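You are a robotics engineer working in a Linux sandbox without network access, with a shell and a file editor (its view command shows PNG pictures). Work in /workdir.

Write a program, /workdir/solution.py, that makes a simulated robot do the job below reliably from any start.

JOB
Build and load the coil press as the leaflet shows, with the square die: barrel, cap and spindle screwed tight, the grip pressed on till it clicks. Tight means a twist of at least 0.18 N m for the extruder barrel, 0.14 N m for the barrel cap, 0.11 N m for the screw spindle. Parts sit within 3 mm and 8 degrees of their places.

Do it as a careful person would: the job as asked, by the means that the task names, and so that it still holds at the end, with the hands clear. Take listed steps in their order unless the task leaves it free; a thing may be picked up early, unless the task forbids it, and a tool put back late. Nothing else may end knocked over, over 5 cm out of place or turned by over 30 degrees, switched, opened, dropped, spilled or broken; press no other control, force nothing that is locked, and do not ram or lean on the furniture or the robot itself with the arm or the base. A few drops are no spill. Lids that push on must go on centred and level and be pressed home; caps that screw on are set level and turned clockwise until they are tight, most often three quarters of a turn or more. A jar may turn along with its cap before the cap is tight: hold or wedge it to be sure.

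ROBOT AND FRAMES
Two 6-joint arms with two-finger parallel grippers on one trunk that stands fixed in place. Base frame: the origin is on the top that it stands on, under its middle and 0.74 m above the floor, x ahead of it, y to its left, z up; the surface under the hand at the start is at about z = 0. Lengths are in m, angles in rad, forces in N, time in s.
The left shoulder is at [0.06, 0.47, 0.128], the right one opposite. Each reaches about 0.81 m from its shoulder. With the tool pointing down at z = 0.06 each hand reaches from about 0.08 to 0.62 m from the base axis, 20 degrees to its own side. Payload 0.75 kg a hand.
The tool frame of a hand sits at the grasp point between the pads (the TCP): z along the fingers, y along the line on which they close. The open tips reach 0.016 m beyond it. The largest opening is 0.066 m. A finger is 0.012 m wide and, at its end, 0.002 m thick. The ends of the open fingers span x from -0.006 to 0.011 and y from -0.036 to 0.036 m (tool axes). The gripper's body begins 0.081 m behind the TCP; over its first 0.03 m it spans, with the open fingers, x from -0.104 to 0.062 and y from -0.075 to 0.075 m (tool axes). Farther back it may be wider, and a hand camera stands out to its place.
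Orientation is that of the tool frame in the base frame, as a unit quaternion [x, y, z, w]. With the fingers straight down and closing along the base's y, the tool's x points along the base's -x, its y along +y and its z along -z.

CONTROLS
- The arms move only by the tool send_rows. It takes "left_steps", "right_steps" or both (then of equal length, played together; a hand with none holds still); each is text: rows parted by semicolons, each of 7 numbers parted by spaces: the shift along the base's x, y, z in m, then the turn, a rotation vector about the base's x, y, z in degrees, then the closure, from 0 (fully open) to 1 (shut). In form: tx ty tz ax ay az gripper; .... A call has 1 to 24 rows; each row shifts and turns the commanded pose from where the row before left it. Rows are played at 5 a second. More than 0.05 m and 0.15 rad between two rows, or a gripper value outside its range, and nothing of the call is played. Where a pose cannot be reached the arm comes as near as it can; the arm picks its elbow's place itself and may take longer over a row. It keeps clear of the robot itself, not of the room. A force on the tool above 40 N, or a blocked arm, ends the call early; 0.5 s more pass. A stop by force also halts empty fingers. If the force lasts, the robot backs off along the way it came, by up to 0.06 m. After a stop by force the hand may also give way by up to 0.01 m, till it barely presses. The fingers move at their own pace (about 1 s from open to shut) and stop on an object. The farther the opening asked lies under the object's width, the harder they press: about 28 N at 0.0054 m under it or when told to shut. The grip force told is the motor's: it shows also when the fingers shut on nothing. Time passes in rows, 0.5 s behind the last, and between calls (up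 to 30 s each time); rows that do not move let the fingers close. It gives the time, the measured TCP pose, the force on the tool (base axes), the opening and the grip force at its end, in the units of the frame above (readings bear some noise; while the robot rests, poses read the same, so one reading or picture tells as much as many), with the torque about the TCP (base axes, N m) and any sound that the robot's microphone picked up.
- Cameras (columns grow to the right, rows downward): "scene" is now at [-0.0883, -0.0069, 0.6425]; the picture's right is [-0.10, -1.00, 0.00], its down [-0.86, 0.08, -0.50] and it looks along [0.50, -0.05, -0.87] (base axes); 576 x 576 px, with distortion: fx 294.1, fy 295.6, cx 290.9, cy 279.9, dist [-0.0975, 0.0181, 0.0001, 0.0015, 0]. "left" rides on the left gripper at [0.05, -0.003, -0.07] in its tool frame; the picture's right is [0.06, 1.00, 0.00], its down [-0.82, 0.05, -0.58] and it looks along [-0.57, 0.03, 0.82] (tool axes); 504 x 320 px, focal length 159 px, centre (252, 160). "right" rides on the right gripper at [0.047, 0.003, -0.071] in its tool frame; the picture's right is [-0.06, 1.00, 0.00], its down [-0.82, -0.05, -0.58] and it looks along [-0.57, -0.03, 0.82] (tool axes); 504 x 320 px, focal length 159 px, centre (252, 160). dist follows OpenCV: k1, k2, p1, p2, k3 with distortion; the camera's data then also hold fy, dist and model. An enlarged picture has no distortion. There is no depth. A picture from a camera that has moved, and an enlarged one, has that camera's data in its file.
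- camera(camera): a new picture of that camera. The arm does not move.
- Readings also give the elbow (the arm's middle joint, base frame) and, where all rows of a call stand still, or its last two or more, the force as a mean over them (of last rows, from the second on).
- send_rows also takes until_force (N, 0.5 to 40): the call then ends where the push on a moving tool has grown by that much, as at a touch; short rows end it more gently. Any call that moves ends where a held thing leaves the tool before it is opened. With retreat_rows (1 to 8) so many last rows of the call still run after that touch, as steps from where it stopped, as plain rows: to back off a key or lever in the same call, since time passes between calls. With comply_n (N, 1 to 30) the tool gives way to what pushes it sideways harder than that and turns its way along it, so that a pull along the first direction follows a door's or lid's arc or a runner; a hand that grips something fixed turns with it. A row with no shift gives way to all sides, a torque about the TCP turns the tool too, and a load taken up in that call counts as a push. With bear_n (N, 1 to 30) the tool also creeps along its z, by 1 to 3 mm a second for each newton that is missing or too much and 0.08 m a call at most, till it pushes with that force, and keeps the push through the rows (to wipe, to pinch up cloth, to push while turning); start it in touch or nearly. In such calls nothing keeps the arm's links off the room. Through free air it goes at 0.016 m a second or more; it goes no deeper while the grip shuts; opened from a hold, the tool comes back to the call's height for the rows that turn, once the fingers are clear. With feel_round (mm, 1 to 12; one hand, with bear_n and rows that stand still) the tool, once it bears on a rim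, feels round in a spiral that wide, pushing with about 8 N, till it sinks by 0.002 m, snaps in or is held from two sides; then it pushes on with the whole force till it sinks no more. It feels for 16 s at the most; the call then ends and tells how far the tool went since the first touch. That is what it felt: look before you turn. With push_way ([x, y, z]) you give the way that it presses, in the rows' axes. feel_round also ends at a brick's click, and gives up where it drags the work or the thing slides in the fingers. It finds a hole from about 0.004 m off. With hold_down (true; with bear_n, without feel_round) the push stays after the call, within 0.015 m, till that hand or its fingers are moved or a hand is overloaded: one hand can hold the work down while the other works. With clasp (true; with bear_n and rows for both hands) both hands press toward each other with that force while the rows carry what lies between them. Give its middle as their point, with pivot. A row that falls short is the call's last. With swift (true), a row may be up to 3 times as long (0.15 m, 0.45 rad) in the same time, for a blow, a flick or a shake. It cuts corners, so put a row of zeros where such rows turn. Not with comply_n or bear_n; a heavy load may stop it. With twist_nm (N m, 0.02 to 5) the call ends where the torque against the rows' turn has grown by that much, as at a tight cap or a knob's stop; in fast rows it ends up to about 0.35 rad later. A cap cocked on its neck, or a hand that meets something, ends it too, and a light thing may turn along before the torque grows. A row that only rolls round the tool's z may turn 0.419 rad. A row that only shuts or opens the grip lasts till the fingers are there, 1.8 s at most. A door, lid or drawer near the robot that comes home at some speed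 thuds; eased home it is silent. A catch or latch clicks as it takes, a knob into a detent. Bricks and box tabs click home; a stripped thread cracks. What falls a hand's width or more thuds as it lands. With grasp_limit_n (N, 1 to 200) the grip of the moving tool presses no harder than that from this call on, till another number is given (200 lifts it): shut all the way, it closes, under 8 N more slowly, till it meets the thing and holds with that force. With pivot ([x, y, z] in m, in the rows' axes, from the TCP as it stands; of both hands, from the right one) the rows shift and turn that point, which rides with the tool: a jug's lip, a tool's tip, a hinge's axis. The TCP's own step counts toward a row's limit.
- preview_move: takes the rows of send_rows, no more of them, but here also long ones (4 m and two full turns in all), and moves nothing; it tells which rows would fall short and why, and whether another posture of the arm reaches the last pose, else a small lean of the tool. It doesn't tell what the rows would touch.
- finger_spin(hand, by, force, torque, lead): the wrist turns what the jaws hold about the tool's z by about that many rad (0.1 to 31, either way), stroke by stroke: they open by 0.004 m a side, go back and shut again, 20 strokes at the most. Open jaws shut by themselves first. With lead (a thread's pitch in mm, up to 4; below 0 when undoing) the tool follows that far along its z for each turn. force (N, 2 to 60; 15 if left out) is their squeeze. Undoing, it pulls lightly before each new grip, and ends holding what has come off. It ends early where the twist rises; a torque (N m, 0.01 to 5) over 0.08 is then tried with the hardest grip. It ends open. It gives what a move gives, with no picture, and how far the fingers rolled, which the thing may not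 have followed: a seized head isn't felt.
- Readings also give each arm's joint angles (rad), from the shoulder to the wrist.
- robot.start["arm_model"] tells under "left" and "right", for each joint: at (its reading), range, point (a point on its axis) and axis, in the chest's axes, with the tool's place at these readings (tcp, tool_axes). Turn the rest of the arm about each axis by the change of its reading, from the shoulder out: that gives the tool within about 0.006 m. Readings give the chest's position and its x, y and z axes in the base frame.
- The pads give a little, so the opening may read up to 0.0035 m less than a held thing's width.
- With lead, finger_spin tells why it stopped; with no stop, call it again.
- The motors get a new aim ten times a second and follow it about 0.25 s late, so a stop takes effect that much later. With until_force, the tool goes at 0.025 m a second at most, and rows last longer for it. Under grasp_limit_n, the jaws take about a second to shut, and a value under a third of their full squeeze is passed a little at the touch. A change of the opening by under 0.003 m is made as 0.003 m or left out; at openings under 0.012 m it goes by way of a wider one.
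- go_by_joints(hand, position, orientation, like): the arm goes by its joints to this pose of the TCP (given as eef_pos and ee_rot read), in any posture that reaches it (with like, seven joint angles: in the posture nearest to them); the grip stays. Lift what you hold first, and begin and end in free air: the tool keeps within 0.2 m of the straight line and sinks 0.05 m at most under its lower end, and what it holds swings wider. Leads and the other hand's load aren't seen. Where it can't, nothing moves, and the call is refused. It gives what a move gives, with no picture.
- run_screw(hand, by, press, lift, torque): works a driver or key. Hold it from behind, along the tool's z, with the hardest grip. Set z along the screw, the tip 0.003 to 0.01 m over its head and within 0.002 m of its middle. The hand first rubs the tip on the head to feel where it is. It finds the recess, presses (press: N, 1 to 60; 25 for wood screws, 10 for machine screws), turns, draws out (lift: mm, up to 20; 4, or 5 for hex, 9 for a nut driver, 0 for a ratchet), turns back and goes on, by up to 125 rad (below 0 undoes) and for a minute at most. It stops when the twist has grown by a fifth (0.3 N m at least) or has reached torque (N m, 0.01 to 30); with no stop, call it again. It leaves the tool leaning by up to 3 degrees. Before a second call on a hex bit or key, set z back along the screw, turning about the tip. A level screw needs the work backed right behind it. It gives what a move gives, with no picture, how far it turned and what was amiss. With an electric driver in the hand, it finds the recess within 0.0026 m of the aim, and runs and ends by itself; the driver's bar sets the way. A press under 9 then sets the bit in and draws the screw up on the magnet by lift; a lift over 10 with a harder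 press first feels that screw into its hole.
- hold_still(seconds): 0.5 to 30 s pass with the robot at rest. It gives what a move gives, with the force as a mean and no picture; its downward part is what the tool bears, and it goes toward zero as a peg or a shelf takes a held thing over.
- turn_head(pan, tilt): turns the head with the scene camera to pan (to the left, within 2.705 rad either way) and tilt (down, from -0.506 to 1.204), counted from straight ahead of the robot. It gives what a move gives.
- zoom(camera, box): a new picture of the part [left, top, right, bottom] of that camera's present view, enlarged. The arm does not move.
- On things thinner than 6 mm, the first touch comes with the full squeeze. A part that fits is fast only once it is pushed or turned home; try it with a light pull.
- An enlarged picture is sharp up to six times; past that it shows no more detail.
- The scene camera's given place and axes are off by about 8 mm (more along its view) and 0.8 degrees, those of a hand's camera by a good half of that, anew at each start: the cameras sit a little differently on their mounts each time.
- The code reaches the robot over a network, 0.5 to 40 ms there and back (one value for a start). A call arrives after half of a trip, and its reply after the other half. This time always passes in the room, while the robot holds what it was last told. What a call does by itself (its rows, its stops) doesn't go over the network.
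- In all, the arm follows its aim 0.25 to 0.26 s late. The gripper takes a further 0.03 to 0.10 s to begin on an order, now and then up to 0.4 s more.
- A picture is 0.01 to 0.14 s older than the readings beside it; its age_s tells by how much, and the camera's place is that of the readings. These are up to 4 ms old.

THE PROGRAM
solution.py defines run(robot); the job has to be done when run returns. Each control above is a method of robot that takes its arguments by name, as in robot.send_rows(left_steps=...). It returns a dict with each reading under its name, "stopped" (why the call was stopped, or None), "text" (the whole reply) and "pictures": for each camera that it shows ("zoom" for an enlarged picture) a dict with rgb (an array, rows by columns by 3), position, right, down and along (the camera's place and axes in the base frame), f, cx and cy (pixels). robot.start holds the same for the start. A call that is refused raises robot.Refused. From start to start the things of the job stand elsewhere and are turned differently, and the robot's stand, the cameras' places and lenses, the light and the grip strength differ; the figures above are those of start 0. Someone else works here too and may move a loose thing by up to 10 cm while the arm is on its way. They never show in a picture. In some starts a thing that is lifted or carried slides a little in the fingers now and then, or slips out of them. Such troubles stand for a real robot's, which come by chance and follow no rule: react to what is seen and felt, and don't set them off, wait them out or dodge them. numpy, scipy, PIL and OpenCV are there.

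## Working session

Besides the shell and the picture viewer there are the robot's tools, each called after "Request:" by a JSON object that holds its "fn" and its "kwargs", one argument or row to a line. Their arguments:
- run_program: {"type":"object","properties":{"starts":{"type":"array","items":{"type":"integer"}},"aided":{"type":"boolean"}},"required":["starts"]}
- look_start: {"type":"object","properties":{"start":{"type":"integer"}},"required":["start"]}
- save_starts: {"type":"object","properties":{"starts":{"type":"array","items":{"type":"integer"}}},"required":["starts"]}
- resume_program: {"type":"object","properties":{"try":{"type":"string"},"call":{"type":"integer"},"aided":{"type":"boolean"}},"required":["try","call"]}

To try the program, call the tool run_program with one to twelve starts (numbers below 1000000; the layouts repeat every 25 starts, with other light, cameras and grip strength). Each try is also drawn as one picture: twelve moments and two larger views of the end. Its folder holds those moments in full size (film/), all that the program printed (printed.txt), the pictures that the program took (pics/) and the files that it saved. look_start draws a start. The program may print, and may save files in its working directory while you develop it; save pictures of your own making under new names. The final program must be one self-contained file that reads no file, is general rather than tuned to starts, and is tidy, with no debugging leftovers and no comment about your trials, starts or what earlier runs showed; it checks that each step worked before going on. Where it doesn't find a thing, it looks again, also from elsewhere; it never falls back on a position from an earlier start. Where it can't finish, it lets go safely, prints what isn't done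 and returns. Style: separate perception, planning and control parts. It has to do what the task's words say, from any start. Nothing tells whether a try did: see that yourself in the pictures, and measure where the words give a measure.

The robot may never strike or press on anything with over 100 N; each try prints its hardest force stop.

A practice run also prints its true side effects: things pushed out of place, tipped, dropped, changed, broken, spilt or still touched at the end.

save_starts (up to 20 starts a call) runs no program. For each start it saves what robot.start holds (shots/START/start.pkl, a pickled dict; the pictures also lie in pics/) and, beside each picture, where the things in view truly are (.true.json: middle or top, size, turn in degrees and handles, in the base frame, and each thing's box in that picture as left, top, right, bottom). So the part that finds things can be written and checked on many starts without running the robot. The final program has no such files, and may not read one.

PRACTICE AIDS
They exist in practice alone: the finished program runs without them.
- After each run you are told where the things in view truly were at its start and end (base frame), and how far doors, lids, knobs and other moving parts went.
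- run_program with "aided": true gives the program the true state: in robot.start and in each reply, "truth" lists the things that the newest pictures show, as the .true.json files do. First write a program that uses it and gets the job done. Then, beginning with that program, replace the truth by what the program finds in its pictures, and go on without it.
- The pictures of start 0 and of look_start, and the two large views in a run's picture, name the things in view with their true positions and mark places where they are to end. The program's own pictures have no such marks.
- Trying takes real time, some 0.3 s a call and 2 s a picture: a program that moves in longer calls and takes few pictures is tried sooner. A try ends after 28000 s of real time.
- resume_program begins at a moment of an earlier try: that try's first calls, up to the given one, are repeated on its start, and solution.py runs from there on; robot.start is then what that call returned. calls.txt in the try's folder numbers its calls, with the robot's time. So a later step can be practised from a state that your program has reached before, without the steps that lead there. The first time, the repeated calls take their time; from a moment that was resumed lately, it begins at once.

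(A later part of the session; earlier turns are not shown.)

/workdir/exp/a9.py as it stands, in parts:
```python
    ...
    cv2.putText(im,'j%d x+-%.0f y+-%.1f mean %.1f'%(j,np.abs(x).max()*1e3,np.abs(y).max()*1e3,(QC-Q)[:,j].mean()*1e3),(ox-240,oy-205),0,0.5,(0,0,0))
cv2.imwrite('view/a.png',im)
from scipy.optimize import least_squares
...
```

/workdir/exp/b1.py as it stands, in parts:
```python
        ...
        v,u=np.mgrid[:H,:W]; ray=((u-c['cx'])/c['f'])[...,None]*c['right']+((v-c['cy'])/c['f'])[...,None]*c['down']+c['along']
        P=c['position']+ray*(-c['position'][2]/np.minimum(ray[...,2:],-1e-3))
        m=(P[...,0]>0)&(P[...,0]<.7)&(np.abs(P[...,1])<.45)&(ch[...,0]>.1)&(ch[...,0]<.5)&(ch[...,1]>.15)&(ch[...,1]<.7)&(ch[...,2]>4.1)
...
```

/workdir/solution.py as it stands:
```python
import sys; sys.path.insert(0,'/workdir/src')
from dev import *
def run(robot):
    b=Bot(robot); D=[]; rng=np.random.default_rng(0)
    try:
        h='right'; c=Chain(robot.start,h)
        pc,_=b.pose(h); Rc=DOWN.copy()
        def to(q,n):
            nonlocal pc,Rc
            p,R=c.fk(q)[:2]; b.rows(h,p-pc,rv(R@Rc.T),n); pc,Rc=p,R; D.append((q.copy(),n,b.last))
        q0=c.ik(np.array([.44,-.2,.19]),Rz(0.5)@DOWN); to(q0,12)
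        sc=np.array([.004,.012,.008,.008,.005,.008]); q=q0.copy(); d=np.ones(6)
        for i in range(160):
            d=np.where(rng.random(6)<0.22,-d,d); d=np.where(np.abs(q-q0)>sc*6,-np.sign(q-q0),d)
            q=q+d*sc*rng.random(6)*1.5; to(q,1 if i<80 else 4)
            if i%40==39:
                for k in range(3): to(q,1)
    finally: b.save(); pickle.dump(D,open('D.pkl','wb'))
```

```bash
cd /workdir && cat > src/p0_head.py <<'E'
"""Builds and loads the coil press as its leaflet shows.

Parts of this file: geometry, part models, perception, planning, control, the job.
Lengths are in m and angles in rad, except in the part models, which are in mm.
"""
from dataclasses import dataclass, field
from functools import cached_property

import cv2
import numpy as np
from scipy.spatial.transform import Rotation


class Trouble(Exception):
    """A step did not work out; the message says what was seen or felt."""


# ======================================================================================
# Geometry
# ======================================================================================

X, Y, Z = np.eye(3)


def rot(vector):
    return Rotation.from_rotvec(vector).as_matrix()


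def rotvec(matrix):
    return Rotation.from_matrix(matrix).as_rotvec()


def rot_y(angle):
    c, s = np.cos(angle), np.sin(angle)
    return np.array([[c, 0, s], [0, 1, 0], [-s, 0, c]])


def rot_z(angle):
    c, s = np.cos(angle), np.sin(angle)
    return np.array([[c, -s, 0], [s, c, 0], [0, 0, 1]])


def norm(vector):
    return float(np.linalg.norm(vector))


def unit(vector):
    return np.asarray(vector, float) / (norm(vector) + 1e-12)


def wrap(angle, period=2 * np.pi):
    return (angle + period / 2) % period - period / 2


def angle_between(a, b):
    return float(np.arccos(np.clip(unit(a) @ unit(b), -1, 1)))


def turn_onto(a, b):
    """The least rotation that takes direction a to direction b."""
    axis = np.cross(a, b)
    if norm(axis) < 1e-9:
        axis = np.cross(a, X if abs(unit(a)[0]) < 0.9 else Y)
    return rot(unit(axis) * angle_between(a, b))


def around(count, start=0.0):
    return start + np.arange(count) * 2 * np.pi / count


def heading(azimuth):
    return np.array([np.cos(azimuth), np.sin(azimuth), 0.0])


class Pose:
    """A rigid transform: rotation R, then shift p."""

    def __init__(self, R=None, p=(0, 0, 0)):
        self.R = np.eye(3) if R is None else R
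        self.p = np.array(p, float)

    def __matmul__(self, other):
        return Pose(self.R @ other.R, self.p + self.R @ other.p)

    def __call__(self, points):
        return np.asarray(points) @ self.R.T + self.p

    @property
    def inv(self):
        return Pose(self.R.T, -self.R.T @ self.p)

    @property
    def axis(self):
        return self.R[:, 2]

    @property
    def yaw(self):
        return float(np.arctan2(self.R[1, 0], self.R[0, 0]))

    def at(self, height):
        """The point that far along the pose's own z."""
        return self.p + height * self.axis

    def shifted(self, shift):
        return Pose(self.R, self.p + shift)

    def turned(self, R, about):
        return Pose(R @ self.R, about + R @ (self.p - about))

    def toward(self, other, share):
        return Pose(rot(share * rotvec(other.R @ self.R.T)) @ self.R,
                    self.p + share * (other.p - self.p))
E
cat > src/p1_models.py <<'E'


# ======================================================================================
# Part models (mm; origin on the axis at the lower end, z up as built in)
# ======================================================================================

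class Shape:
    """A body of tubes and boxes, with the edges that a picture of it shows.

    tubes: (z0, z1, inner radius, outer radius); boxes: (low corner, high corner);
    circles: (z, radius); flanks: (z0, z1, radius) of outlines; lines: (end, end).
    """

    def __init__(self, tubes=(), boxes=(), circles=(), flanks=(), lines=()):
        self.tubes = np.reshape(tubes, (-1, 4)) / 1000
        self.boxes = np.reshape(boxes, (-1, 2, 3)) / 1000
        self.circles = np.reshape(circles, (-1, 2)) / 1000
        self.flanks = np.reshape(flanks, (-1, 3)) / 1000
        self.lines = np.reshape(lines, (-1, 2, 3)) / 1000

    def contains(self, points, skin=0.0003):
        radius, z = np.hypot(points[..., 0], points[..., 1]), points[..., 2]
        inside = np.zeros(z.shape, bool)
        for z0, z1, inner, outer in self.tubes:
            inside |= ((z > z0 + skin) & (z < z1 - skin) & (radius < outer - skin)
                       & (radius >= (inner + skin if inner else 0)))
        for low, high in self.boxes:
            inside |= ((points > low + skin) & (points < high - skin)).all(-1)
        return inside

    def distance(self, points):
        """Signed distance of points from the body, its bores counted as filled."""
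        radius, z = np.hypot(points[:, 0], points[:, 1]), points[:, 2]
        excess = [np.column_stack([radius - outer, np.maximum(z0 - z, z - z1)])
                  for z0, z1, _, outer in self.tubes]
        excess += [np.maximum(low - points, points - high) for low, high in self.boxes]
        return np.min([np.linalg.norm(np.maximum(e, 0), axis=1) + np.minimum(e.max(1), 0)
                       for e in excess], axis=0)

    def edges(self, eye, step):
        """Points and tangents of the edges that can be seen from the point eye."""
        points, tangents, lines = [], [], list(self.lines)
        for z, radius in self.circles:
            a = around(max(8, int(2 * np.pi * radius / step)))
            points.append(np.column_stack([radius * np.cos(a), radius * np.sin(a), z + 0 * a]))
            tangents.append(np.column_stack([-np.sin(a), np.cos(a), 0 * a]))
        for z0, z1, radius in self.flanks:
            spread = np.arccos(radius / max(np.hypot(eye[0], eye[1]), radius))
            for side in (-spread, spread) if spread > 0.2 else ():
                foot = radius * heading(np.arctan2(eye[1], eye[0]) + side)
                lines.append((foot + z0 * Z, foot + z1 * Z))
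        for a, b in lines:
            count = max(2, int(norm(b - a) / step))
            points.append(a + np.outer((np.arange(count) + 0.5) / count, b - a))
            tangents.append(np.tile(unit(b - a), (count, 1)))
        points, tangents = np.vstack(points), np.vstack(tangents)
        rays = eye - points
        rays /= np.linalg.norm(rays, axis=1, keepdims=True)
        reach = 0.0008 * 1.16 ** np.arange(34)
        seen = ~self.contains(points[:, None] + rays[:, None] * reach[:, None]).any(1)
        return points[seen], tangents[seen]

    @cached_property
    def hull(self):
        """Points that span the body."""
        points = [outer * heading(a) + z * Z for z0, z1, _, outer in self.tubes
                  for z in (z0, z1) for a in around(16)]
        points += [(x, y, z) for box in self.boxes
                   for x in box[:, 0] for y in box[:, 1] for z in box[:, 2]]
        return np.array(points)

    @cached_property
    def core(self):
        """Points well inside the tubes: from any side they show the body's colour."""
        return np.array([(0.65 * outer + 0.35 * inner) * heading(a) + (z0 + k * (z1 - z0)) * Z
                         for z0, z1, inner, outer in self.tubes
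                         for k in (0.25, 0.75) for a in around(8, k)])


def rectangle(x, y, z):
    corners = [(-x, -y, z), (x, -y, z), (x, y, z), (-x, y, z)]
    return list(zip(corners, corners[1:] + corners[:1]))
E
cat > src/p2_vision.py <<'E'


# ======================================================================================
# Perception
# ======================================================================================

# Mean and spread of log(R/G), log(G/B) and log brightness over the picture's median.
COLOURS = {
    "brass": ((0.39, 1.10, 0.0), (0.14, 0.33, 3.0)),
    "red": ((1.05, 0.30, 0.0), (0.22, 0.17, 3.0)),
    "clay": ((0.78, 0.55, 0.0), (0.12, 0.14, 3.0)),
    "blue": ((-0.30, -0.45, 0.0), (0.25, 0.28, 3.0)),
    "green": ((-0.08, 0.28, -0.5), (0.09, 0.13, 0.8)),
    "white": ((0.12, 0.23, 0.45), (0.06, 0.08, 0.45)),
    "steel": ((0.14, 0.24, 0.0), (0.09, 0.11, 3.0)),
    "black": ((0.14, 0.18, -1.3), (0.14, 0.20, 0.6)),
}


class View:
    """An undistorted picture and the pose of its camera in the working frame."""

    def __init__(self, picture, pose=None):
        self.rgb = picture["rgb"]
        self.f = picture["f"]
        self.centre = np.array([picture["cx"], picture["cy"]]) - 0.5
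        self.pose = pose or camera_pose(picture)
        self.size = np.array(self.rgb.shape[1::-1])
        self.free = np.ones(self.rgb.shape[:2], np.uint8)
        self._maps = {}

    def project(self, points):
        local = (np.asarray(points) - self.pose.p) @ self.pose.R
        return self.f * local[..., :2] / np.maximum(local[..., 2:], 1e-3) + self.centre

    def ray(self, pixel):
        return self.pose.R @ np.append((np.asarray(pixel) - self.centre) / self.f, 1)

    def on_level(self, pixel, height):
        ray = self.ray(pixel)
        return self.pose.p + ray * (height - self.pose.p[2]) / ray[2]

    def pixel_size(self, point):
        return float((point - self.pose.p) @ self.pose.axis) / self.f

    def hide(self, points, margin=4):
        """Ignore from now on what lies behind the convex body that the points span."""
        hull = cv2.convexHull(np.clip(self.project(points), -9000, 9000).astype(np.int32))
        cv2.fillConvexPoly(self.free, hull, 0)
        cv2.polylines(self.free, [hull], True, 0, 2 * margin)
        self._maps = {}

    def shows(self, pixels):
        within = ((pixels > 3) & (pixels < self.size - 4)).all(-1)
        x, y = np.clip(np.round(pixels).astype(int), 0, self.size - 1).T
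        return within & (self.free[y, x] > 0)

    @cached_property
    def tone(self):
        return cv2.GaussianBlur(np.log(self.rgb.astype(np.float32) + 25), (0, 0), 1.0)

    @cached_property
    def chroma(self):
        level = np.log(cv2.GaussianBlur(self.rgb.astype(np.float32), (0, 0), 1.2) + 4)
        red, green, blue = cv2.split(level)
        return np.dstack([red - green, green - blue, green - np.percentile(green[::4, ::4], 60)])

    def likeness(self, colour):
        """How well each pixel fits one of the COLOURS, from 0 to 1."""
        if colour not in self._maps:
            mean, spread = np.float32(COLOURS[colour])
            off = (((self.chroma - mean) / spread) ** 2).sum(2)
            self._maps[colour] = 1 / (1 + (off / 3) ** 2)
        return self._maps[colour]

    def oriented_edges(self, shrink):
        """Edge evidence for eight directions of the normal, in a picture shrunk so often."""
        if shrink not in self._maps:
            small = shrunk(self.tone, shrink)
            gx, gy = cv2.Sobel(small, -1, 1, 0) / 8, cv2.Sobel(small, -1, 0, 1) / 8
            xx, yy, xy = (gx * gx).sum(2), (gy * gy).sum(2), (gx * gy).sum(2)
            hidden = shrunk(self.free.astype(np.float32), shrink) < 0.99
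            maps = []
            for twice in around(8):
                along = (xx - yy) * np.cos(twice) + 2 * xy * np.sin(twice)
                evidence = np.float32(np.maximum(along, 0) ** 2 / (xx + yy + 0.03 ** 2) ** 2)
                evidence = cv2.blur(cv2.dilate(evidence, np.ones((2, 2))), (2, 2), anchor=(0, 0))
                maps.append(np.where(hidden, np.float32(0.3), evidence))
            self._maps[shrink] = maps
        return self._maps[shrink]

    def nearest_edges(self, pixels, normals, spread):
        """For each pixel, the offset along its normal to the best edge, and its strength."""
        steps = np.arange(-int(2.5 * spread) - 3, int(2.5 * spread) + 4)
        across = normals[:, ::-1] * [1, -1]
        grid = (pixels[:, None, None] + normals[:, None, None] * steps[:, None, None]
                + across[:, None, None] * np.array([-2, 0, 2])[:, None])
        grid = grid.reshape(len(pixels), -1, 2).astype(np.float32)
        tones = cv2.remap(self.tone, grid, None, cv2.INTER_LINEAR, None, cv2.BORDER_REPLICATE)
        tones = tones.reshape(len(pixels), -1, 3, 3).mean(2)
        slope = np.linalg.norm(tones[:, 2:] - tones[:, :-2], axis=2) / 2
        before, here, after = slope[:, :-2], slope[:, 1:-1], slope[:, 2:]
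        strength = ((here >= before) & (here > after)) * here ** 2 / (here ** 2 + 0.025 ** 2)
        best = (strength * np.exp(-0.5 * (steps[2:-2] / spread) ** 2)).argmax(1)
        pick = np.arange(len(pixels)), best
        bend = np.minimum(before[pick] - 2 * here[pick] + after[pick], -1e-9)
        offsets = steps[2:-2][best] + np.clip(0.5 * (before[pick] - after[pick]) / bend, -1, 1)
        return offsets, strength[pick] * self.shows(pixels + normals * offsets[:, None])


def camera_pose(picture):
    axes = np.column_stack([picture["right"], picture["down"], picture["along"]])
    return Pose(Rotation.from_matrix(axes).as_matrix(), picture["position"])


def shrunk(image, times):
    rows, columns = image.shape[0] // times, image.shape[1] // times
    return cv2.resize(image[:rows * times, :columns * times], (columns, rows),
                      interpolation=cv2.INTER_AREA)


@dataclass
class Sighting:
    pose: Pose
    edges: float = 0.0      # share of the expected edges that the picture bears out
    colour: float = 0.0     # share of the body that has the expected colour
    shown: float = 0.0      # share of the edges that nothing hides

    @property
    def score(self):
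        return self.edges * (0.4 + 0.6 * self.colour) * min(1.0, 0.4 + self.shown)


def edges_in_picture(view, shape, pose, spacing):
    """The shape's visible edge points, about spacing pixels apart: place, pixel and normal."""
    step = max(spacing * view.pixel_size(pose(shape.hull.mean(0))), 0.0005)
    points, tangents = shape.edges(pose.inv(view.pose.p), step)
    points = pose(points)
    pixels = view.project(points)
    along = view.project(points + 1e-4 * tangents @ pose.R.T) - pixels
    along /= np.linalg.norm(along, axis=1, keepdims=True) + 1e-12
    return points, pixels, along[:, ::-1] * [1, -1]


def slide_to_match(view, shape, colour, pose, radius):
    """Shift a pose across the line of sight, by radius at most, to where it fits best."""
    middle = pose(shape.hull.mean(0))
    size = view.pixel_size(middle)
    shrink = int(np.clip(round(0.0008 / size), 1, 4))
    reach = int(min(radius / (size * shrink), 110)) + 1
    _, pixels, normals = edges_in_picture(view, shape, pose, 4 * shrink)
    maps = view.oriented_edges(shrink)
    bins = np.round(np.arctan2(normals[:, 1], normals[:, 0]) / np.pi * 8).astype(int) % 8

    def gather(layers, places, outside):
        total = np.full((2 * reach + 1,) * 2, outside * len(places), np.float32)
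        for layer, (x, y) in zip(layers, np.round((places + 0.5) / shrink - 0.5).astype(int)):
            patch = layer[max(y - reach, 0):max(y + reach + 1, 0),
                          max(x - reach, 0):max(x + reach + 1, 0)]
            top, left = max(reach - y, 0), max(reach - x, 0)
            total[top:top + patch.shape[0], left:left + patch.shape[1]] += patch - outside
        return total / max(len(places), 1)

    score = gather([maps[b] for b in bins], pixels, 0.15)
    if colour:
        tint = shrunk(np.where(view.free, view.likeness(colour), np.float32(0.4)), shrink)
        core = view.project(pose(shape.core))
        score *= 0.3 + 0.7 * gather([tint] * len(core), core, 0.2)
    row, column = np.unravel_index(score.argmax(), score.shape)
    pixel = view.project(middle) + shrink * np.array([column - reach, row - reach])
    shift = view.pose.p + view.ray(pixel) * size * view.f - middle
    return float(score.max()), pose.shifted(shift)


def fit_edges(view, shape, pose, spreads, prior=None, place_sd=0.02, tilt_sd=0.2):
    """Refine a pose until the shape's edges lie on the picture's, held loosely to a prior."""
    prior = prior or pose
    middle = shape.hull.mean(0)
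    for spread in spreads:
        points, pixels, normals = edges_in_picture(view, shape, pose, 4)
        if view.shows(pixels).sum() < 8:
            break
        offsets, weights = view.nearest_edges(pixels, normals, spread)
        weights = weights * view.shows(pixels)
        local = (points - view.pose.p) @ view.pose.R
        depth = local[:, 2:]
        slope = np.hstack([normals, -(normals * local[:, :2]).sum(1, keepdims=True) / depth])
        slope = slope * view.f / depth @ view.pose.R.T
        centre = pose(middle)
        jacobian = np.hstack([slope, np.cross(points - centre, slope)])
        pull = 2 * spread ** 2 / np.repeat([place_sd, tilt_sd], 3) ** 2
        wanted = np.r_[prior(middle) - centre, rotvec(prior.R @ pose.R.T)]
        step = np.zeros(6)
        for _ in range(4):
            trust = weights / (1 + ((offsets - jacobian @ step) / (0.5 * spread)) ** 2)
            step = np.linalg.solve(jacobian.T * trust @ jacobian + np.diag(pull),
                                   jacobian.T @ (trust * offsets) + pull * wanted)
        pose = pose.turned(rot(step[3:]), centre).shifted(step[:3])
    return pose


def judge(view, shape, colour, pose):
    _, pixels, normals = edges_in_picture(view, shape, pose, 3)
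    shown = view.shows(pixels)
    if shown.sum() < 8:
        return Sighting(pose)
    offsets, strength = view.nearest_edges(pixels[shown], normals[shown], 1.5)
    tint = 1.0
    if colour:
        core = view.project(pose(shape.core))
        x, y = np.round(core[view.shows(core)]).astype(int).T
        tint = float(view.likeness(colour)[y, x].mean()) if len(x) else 0.5
    return Sighting(pose, float((strength * np.exp(-0.5 * offsets ** 2)).mean()), tint,
                    float(shown.mean()))


def locate(view, shape, colour, guesses, radius, place_sd=0.02, tilt_sd=0.2, keep=4):
    """The best sighting of a shape within radius of any of the guessed poses."""
    middle = shape.hull.mean(0)
    if radius > 0:
        slid = sorted((slide_to_match(view, shape, colour, guess, radius) for guess in guesses),
                      key=lambda match: -match[0])
        guesses = [pose for _, pose in slid[:keep]]
    wide = float(np.clip(0.0016 / view.pixel_size(guesses[0](middle)), 2.5, 7))

    def refine(pose, prior, first):
        spreads = np.geomspace(first, 1.3, 3 + int(first))
        return judge(view, shape, colour,
                     fit_edges(view, shape, pose, spreads, prior, place_sd, tilt_sd)), prior

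    best, prior = max((refine(pose, pose, wide) for pose in guesses), key=lambda s: s[0].score)
    sight = best.pose(middle) - view.pose.p
    for share in (-0.05, -0.02, 0.02, 0.05):
        if abs(share) * norm(sight) < 2 * place_sd:
            other, _ = refine(best.pose.shifted(share * sight), prior, max(wide / 2, 2))
            best = max(best, other, key=lambda s: s.score)
    return best
E
cat > build.py <<'E'
import glob,sys
src=''.join(open(f).read() for f in sorted(glob.glob('/workdir/src/p[0-9]_*.py')))
open('/workdir/src/prog.py','w').write(src)
if len(sys.argv)>1: open('/workdir/solution.py','w').write(src)
E
cat > src/dv.py <<'E'
"""Practice helpers."""
import pickle,glob,json,time,sys,os
from prog import *
np.set_printoptions(precision=2, suppress=True, linewidth=200)
def draw(v,shape,pose,im=None,k=1.5,col=(0,255,0)):
    if im is None: im=cv2.resize(v.rgb[:,:,::-1],None,fx=k,fy=k,interpolation=cv2.INTER_CUBIC)
    _,U,_=edges_in_picture(v,shape,pose,4)
    for u,s in zip(U,v.shows(U)):
        if np.abs(u).max()<5000: cv2.circle(im,tuple(int(x) for x in ((u+.5)*k-.5)*16),11,col if s else (255,0,255),-1,cv2.LINE_AA,4)
    return im
def crop(v,shape,pose,size=380,txt=''):
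    u=v.project(pose(shape.hull)); c=(u.max(0)+u.min(0))/2; k=float(np.clip(size/(np.ptp(u,axis=0).max()*1.25),0.7,5))
    im=draw(v,shape,pose,k=k); im=cv2.getRectSubPix(im,(size,size),tuple(float(x) for x in np.clip(c*k,0,np.array(im.shape[1::-1])-1)))
    cv2.putText(im,txt,(3,13),0,0.42,(0,255,255),1,cv2.LINE_AA); return im
def mont(ims,nc,f='view/a.png'):
    ims=list(ims)
    while len(ims)%nc: ims.append(ims[0]*0)
    cv2.imwrite('/workdir/'+f,np.vstack([np.hstack(ims[i:i+nc]) for i in range(0,len(ims),nc)]))
def dims(views,poses,make,prm,free,colour=None):
    """Fit shape dimensions and poses together."""
    from scipy.optimize import least_squares
    prm=dict(prm); mk=lambda x:make(type('o',(),{**prm,**dict(zip(free,x))})); x=np.array([prm[k] for k in free],float); K=len(x)
    for sig in (4,3,3,2,2,1.5,1.5,1.2,1.2):
        A=np.zeros((K+6*len(views),)*2); b=np.zeros(len(A)); sh=mk(x)
        for i,(v,P) in enumerate(zip(views,poses)):
            W,u,n=edges_in_picture(v,sh,P,3); d,w=v.nearest_edges(u,n,sig); w=w*v.shows(u)/(1+(d/(.5*sig))**2)
            z=(W-v.pose.p)@v.pose.R; G=np.c_[n,-(n*z[:,:2]).sum(1)/z[:,2]]*v.f/z[:,2:]@v.pose.R.T
            L=P.inv(W); r=np.hypot(L[:,0],L[:,1]); J=np.zeros((len(W),len(A)))
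            for j in range(K):
                s2=mk(x+np.eye(K)[j]); dL=np.zeros_like(L)
                for (z0,r0),(z1,r1) in zip(sh.circles,s2.circles):
                    m=(abs(L[:,2]-z0)<1e-6)&(abs(r-r0)<1e-6); dL[m]=np.c_[L[m,:2]*(r1/r0-1),np.full(m.sum(),z1-z0)]
                for (z0,z1,r0),(_,_,r1) in zip(sh.flanks,s2.flanks):
                    m=(L[:,2]>z0+1e-6)&(L[:,2]<z1-1e-6)&(abs(r-r0)<1e-6); dL[m,:2]=L[m,:2]*(r1/r0-1)
                J[:,j]=(G*(dL@P.R.T)).sum(1)
            J[:,K+6*i:K+6*i+6]=np.c_[G,np.cross(W-P.p,G)]; A+=J.T@(J*w[:,None]); b+=J.T@(w*d)
        s=np.linalg.solve(A+np.diag([3.]*K+([1e4]*3+[1e2]*3)*len(views)),b); x=x+s[:K]
        poses=[Pose(rot(s[K+6*i+3:K+6*i+6])@P.R,P.p+s[K+6*i:K+6*i+3]) for i,P in enumerate(poses)]
    return {k:round(float(a),2) for k,a in zip(free,x)},mk(x),poses
E
python3 build.py; cat > exp/c1.py <<'E'
import sys; sys.path.insert(0,'/workdir/src')
from dv import *
st,log=pickle.load(open('runs/006_start8/log.pkl','rb')); T={t['name']:t for t in st['truth']}
Zs=[r['pictures']['zoom'] for n,k,r,t in log if n=='zoom']
Zs+= [dict(rgb=cv2.imread(f)[:,:,::-1].copy(),**json.load(open(f[:-3]+'json'))) for f in sorted(glob.glob('runs/004_start8/pics/*zoom.png'))[-2:]]
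def guesses(c,h,lying):
    if lying: return [Pose(turn_onto(Z,heading(a)+Z*e),c-unit(heading(a)+Z*e)*h/2) for a in around(24) for e in (-.12,.12)]
    return [Pose(turn_onto(Z,a),c-unit(a)*h/2) for a in [Z]+[Z+.45*heading(a) for a in around(8)]]
M={
'black hand grip':([1,12],'black',lambda g:Shape(tubes=[(0,g.c,0,g.R),(0,20,0,g.r)],circles=[(20,g.r),(g.b,g.R)],flanks=[(g.b,g.c,g.R)]),dict(r=25,R=27.3,c=17,b=2),['r','b']),
'screw spindle':([2,12],'steel',lambda g:Shape(tubes=[(0,g.a,0,g.t),(g.a,g.b,0,14),(g.a,78,0,g.p)],circles=[(g.a,g.R),(g.b,g.R),(77,g.p),(0.5,g.t-1)],flanks=[(2,g.a,g.t),(g.a,g.b,g.R),(g.b,76,g.p)]),dict(a=46,b=60,t=5,p=4,R=14),['a','b','t','p']),
'terracotta clay plug':([3,12],'clay',lambda g:Shape(tubes=[(0,24,0,g.r),(g.c,24-g.c,0,16)],circles=[(24,g.r),(24-g.c,16),(g.c,16),(0,g.r)],flanks=[(g.c,24-g.c,16)]),dict(r=14,c=2),['r','c']),
'barrel cap':([4,12],'brass',lambda g:Shape(tubes=[(0,g.h,g.i,26)],circles=[(g.h,g.r),(g.h,g.i),(0,26.3)],flanks=[(0,22,26.3)]),dict(r=26,i=6,h=22),['r','i','h']),
'extruder piston':([5],'blue',lambda g:Shape(tubes=[(0,20,0,g.r),(g.c,20-g.c,0,16)],circles=[(20,g.r),(20-g.c,16),(g.c,16),(0,g.r),(g.a,16),(g.b,16)],flanks=[(g.c,20-g.c,16)]),dict(r=14.5,c=1.5,a=7,b=11),['r','c','a','b']),
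'sealing ring':([6,11],'red',lambda g:Shape(tubes=[(0,g.h,g.i,28)],circles=[(g.h,28),(g.h,g.i),(0,28),(0,g.i)]),dict(i=22.5,h=5),['i','h']),
'square die':([7,11],'brass',lambda g:Shape(tubes=[(0,g.h,0,18.5)],circles=[(g.h,18.5),(0,18.5)],lines=rectangle(6,6,g.h)),dict(h=9),['h']),
'extruder barrel':([8,11],'steel',lambda g:Shape(tubes=[(0,g.a,g.i,26.5),(g.a-3,95,g.j,g.r)],circles=[(0,26.7),(0,g.i),(g.a,26.7),(g.a,g.r),(95,g.r),(95,g.j)],flanks=[(0,g.a,26.7),(g.a,95,g.r)]),dict(a=22,i=22.5,r=21,j=17.5),['a','i','r','j'])}
ims=[]
for n,(idx,col,make,prm,free) in M.items():
    sh=make(type('o',(),prm)); V=[View(Zs[i]) for i in idx]; t0=time.time()
    S=[locate(v,sh,col,guesses(np.array(T[n]['centre']),T[n]['size'][2],T[n]['tilt']>45)[:1 if T[n]['tilt']==0 else None],0.035) for v in V]
    t0=time.time()-t0
    d,sh,P=dims(V,[s.pose for s in S],make,prm,free); print(n,d,[(round(s.edges,2),round(s.colour,2)) for s in S],round(t0,1))
    ims+=[crop(v,sh,p,300) for v,p in zip(V,P)]
mont(ims,5)
E
python3 exp/c1.py
```

```text
black hand grip {'r': 24.95, 'b': 2.94} [(0.75, 0.76), (0.81, 0.95)] 0.3
screw spindle {'a': 46.0, 'b': 60.32, 't': 4.83, 'p': 4.03} [(0.66, 0.84), (0.56, 0.83)] 0.5
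terracotta clay plug {'r': 14.04, 'c': 2.11} [(0.9, 0.93), (0.86, 0.88)] 0.1
barrel cap {'r': 26.11, 'i': 6.41, 'h': 21.58} [(0.79, 0.88), (0.89, 0.83)] 0.2
extruder piston {'r': 14.46, 'c': 1.47, 'a': 8.32, 'b': 11.7} [(0.73, 0.77)] 0.1
sealing ring {'i': 22.31, 'h': 4.67} [(0.87, 0.98), (0.9, 0.98)] 0.2
square die {'h': 8.82} [(0.84, 0.93), (0.88, 0.94)] 0.1
extruder barrel {'a': 21.1, 'i': 22.07, 'r': 20.99, 'j': 17.3} [(0.45, 0.74), (0.63, 0.89)] 0.9
```

View /workdir/view/a.png

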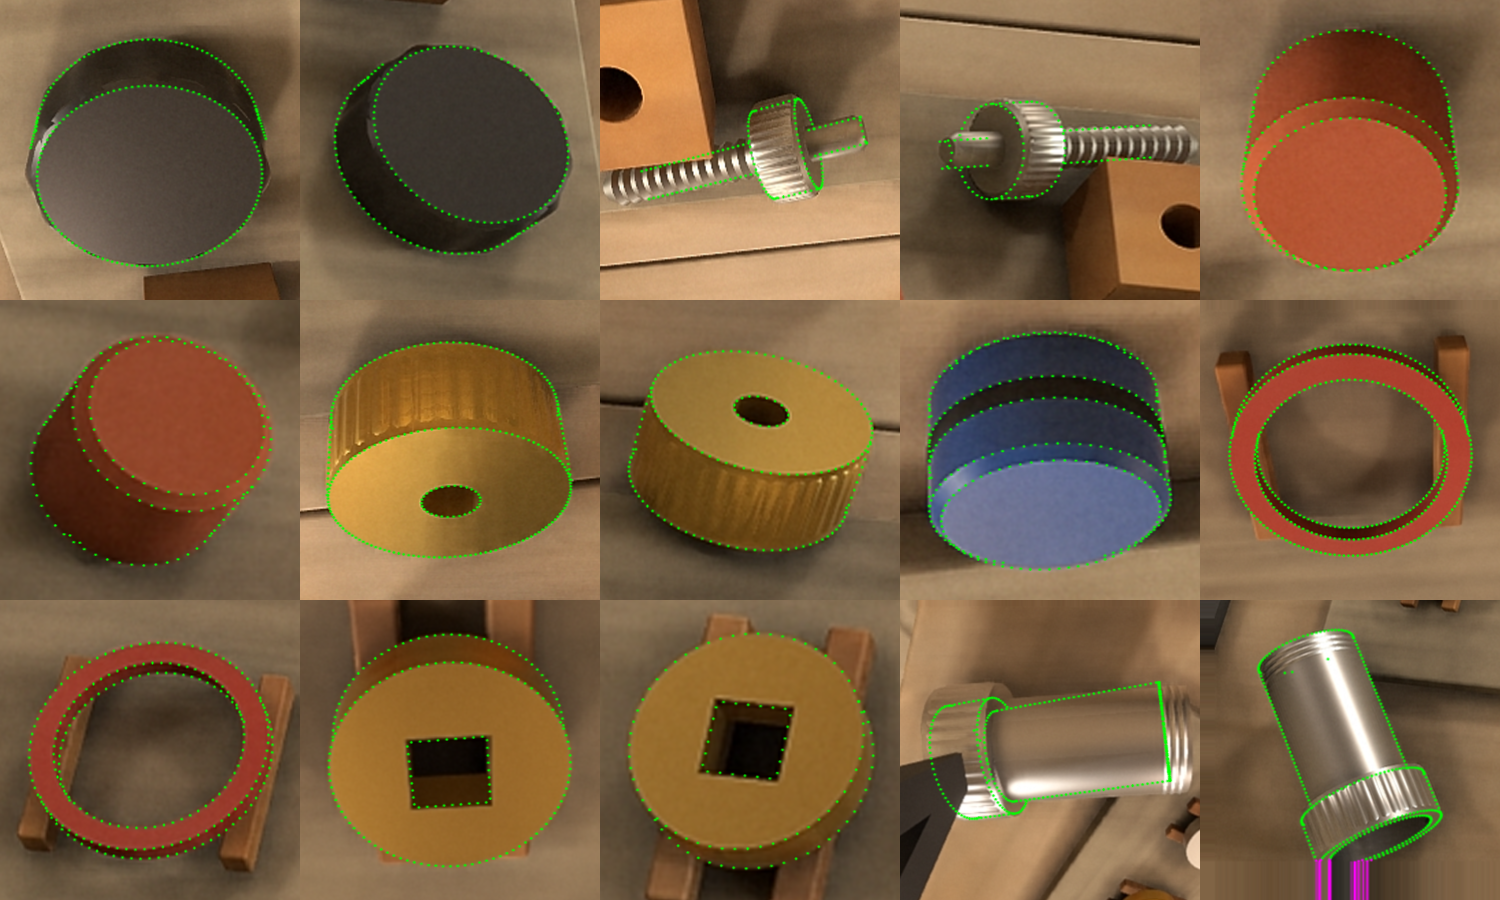

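```bash
cd /workdir; ls; wc -l src/*.py; cat src/p0_head.py src/p1_models.py
```

```text
build.py
exp
grid.py
mont.py
pics
runs
shots
solution.py
src
start0
tab.py
view
   52 src/dev.py
   39 src/dv.py
   30 src/kin.py
  112 src/p0_head.py
   82 src/p1_models.py
  237 src/p2_vision.py
  431 src/prog.py
  103 src/vis0.py
 1086 total
"""Builds and loads the coil press as its leaflet shows.

Parts of this file: geometry, part models, perception, planning, control, the job.
Lengths are in m and angles in rad, except in the part models, which are in mm.
"""
from dataclasses import dataclass, field
from functools import cached_property

import cv2
import numpy as np
from scipy.spatial.transform import Rotation


class Trouble(Exception):
    """A step did not work out; the message says what was seen or felt."""


# ======================================================================================
# Geometry
# ======================================================================================

X, Y, Z = np.eye(3)


def rot(vector):
    return Rotation.from_rotvec(vector).as_matrix()


def rotvec(matrix):
    return Rotation.from_matrix(matrix).as_rotvec()


def rot_y(angle):
    c, s = np.cos(angle), np.sin(angle)
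    return np.array([[c, 0, s], [0, 1, 0], [-s, 0, c]])


def rot_z(angle):
    c, s = np.cos(angle), np.sin(angle)
    return np.array([[c, -s, 0], [s, c, 0], [0, 0, 1]])


def norm(vector):
    return float(np.linalg.norm(vector))


def unit(vector):
    return np.asarray(vector, float) / (norm(vector) + 1e-12)


def wrap(angle, period=2 * np.pi):
    return (angle + period / 2) % period - period / 2


def angle_between(a, b):
    return float(np.arccos(np.clip(unit(a) @ unit(b), -1, 1)))


def turn_onto(a, b):
    """The least rotation that takes direction a to direction b."""
    axis = np.cross(a, b)
    if norm(axis) < 1e-9:
        axis = np.cross(a, X if abs(unit(a)[0]) < 0.9 else Y)
    return rot(unit(axis) * angle_between(a, b))


def around(count, start=0.0):
    return start + np.arange(count) * 2 * np.pi / count


def heading(azimuth):
    return np.array([np.cos(azimuth), np.sin(azimuth), 0.0])


class Pose:
    """A rigid transform: rotation R, then shift p."""

    def __init__(self, R=None, p=(0, 0, 0)):
        self.R = np.eye(3) if R is None else R
        self.p = np.array(p, float)

    def __matmul__(self, other):
        return Pose(self.R @ other.R, self.p + self.R @ other.p)

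    def __call__(self, points):
        return np.asarray(points) @ self.R.T + self.p

    @property
    def inv(self):
        return Pose(self.R.T, -self.R.T @ self.p)

    @property
    def axis(self):
        return self.R[:, 2]

    @property
    def yaw(self):
        return float(np.arctan2(self.R[1, 0], self.R[0, 0]))

    def at(self, height):
        """The point that far along the pose's own z."""
        return self.p + height * self.axis

    def shifted(self, shift):
        return Pose(self.R, self.p + shift)

    def turned(self, R, about):
        return Pose(R @ self.R, about + R @ (self.p - about))

    def toward(self, other, share):
        return Pose(rot(share * rotvec(other.R @ self.R.T)) @ self.R,
                    self.p + share * (other.p - self.p))


# ======================================================================================
# Part models (mm; origin on the axis at the lower end, z up as built in)
# ======================================================================================

class Shape:
    """A body of tubes and boxes, with the edges that a picture of it shows.

    tubes: (z0, z1, inner radius, outer radius); boxes: (low corner, high corner);
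    circles: (z, radius); flanks: (z0, z1, radius) of outlines; lines: (end, end).
    """

    def __init__(self, tubes=(), boxes=(), circles=(), flanks=(), lines=()):
        self.tubes = np.reshape(tubes, (-1, 4)) / 1000
        self.boxes = np.reshape(boxes, (-1, 2, 3)) / 1000
        self.circles = np.reshape(circles, (-1, 2)) / 1000
        self.flanks = np.reshape(flanks, (-1, 3)) / 1000
        self.lines = np.reshape(lines, (-1, 2, 3)) / 1000

    def contains(self, points, skin=0.0003):
        radius, z = np.hypot(points[..., 0], points[..., 1]), points[..., 2]
        inside = np.zeros(z.shape, bool)
        for z0, z1, inner, outer in self.tubes:
            inside |= ((z > z0 + skin) & (z < z1 - skin) & (radius < outer - skin)
                       & (radius >= (inner + skin if inner else 0)))
        for low, high in self.boxes:
            inside |= ((points > low + skin) & (points < high - skin)).all(-1)
        return inside

    def distance(self, points):
        """Signed distance of points from the body, its bores counted as filled."""
        radius, z = np.hypot(points[:, 0], points[:, 1]), points[:, 2]
        excess = [np.column_stack([radius - outer, np.maximum(z0 - z, z - z1)])
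                  for z0, z1, _, outer in self.tubes]
        excess += [np.maximum(low - points, points - high) for low, high in self.boxes]
        return np.min([np.linalg.norm(np.maximum(e, 0), axis=1) + np.minimum(e.max(1), 0)
                       for e in excess], axis=0)

    def edges(self, eye, step):
        """Points and tangents of the edges that can be seen from the point eye."""
        points, tangents, lines = [], [], list(self.lines)
        for z, radius in self.circles:
            a = around(max(8, int(2 * np.pi * radius / step)))
            points.append(np.column_stack([radius * np.cos(a), radius * np.sin(a), z + 0 * a]))
            tangents.append(np.column_stack([-np.sin(a), np.cos(a), 0 * a]))
        for z0, z1, radius in self.flanks:
            spread = np.arccos(radius / max(np.hypot(eye[0], eye[1]), radius))
            for side in (-spread, spread) if spread > 0.2 else ():
                foot = radius * heading(np.arctan2(eye[1], eye[0]) + side)
                lines.append((foot + z0 * Z, foot + z1 * Z))
        for a, b in lines:
            count = max(2, int(norm(b - a) / step))
            points.append(a + np.outer((np.arange(count) + 0.5) / count, b - a))
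            tangents.append(np.tile(unit(b - a), (count, 1)))
        points, tangents = np.vstack(points), np.vstack(tangents)
        rays = eye - points
        rays /= np.linalg.norm(rays, axis=1, keepdims=True)
        reach = 0.0008 * 1.16 ** np.arange(34)
        seen = ~self.contains(points[:, None] + rays[:, None] * reach[:, None]).any(1)
        return points[seen], tangents[seen]

    @cached_property
    def hull(self):
        """Points that span the body."""
        points = [outer * heading(a) + z * Z for z0, z1, _, outer in self.tubes
                  for z in (z0, z1) for a in around(16)]
        points += [(x, y, z) for box in self.boxes
                   for x in box[:, 0] for y in box[:, 1] for z in box[:, 2]]
        return np.array(points)

    @cached_property
    def core(self):
        """Points well inside the tubes: from any side they show the body's colour."""
        return np.array([(0.65 * outer + 0.35 * inner) * heading(a) + (z0 + k * (z1 - z0)) * Z
                         for z0, z1, inner, outer in self.tubes
                         for k in (0.25, 0.75) for a in around(8, k)])


def rectangle(x, y, z):
    corners = [(-x, -y, z), (x, -y, z), (x, y, z), (-x, y, z)]
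    return list(zip(corners, corners[1:] + corners[:1]))
```

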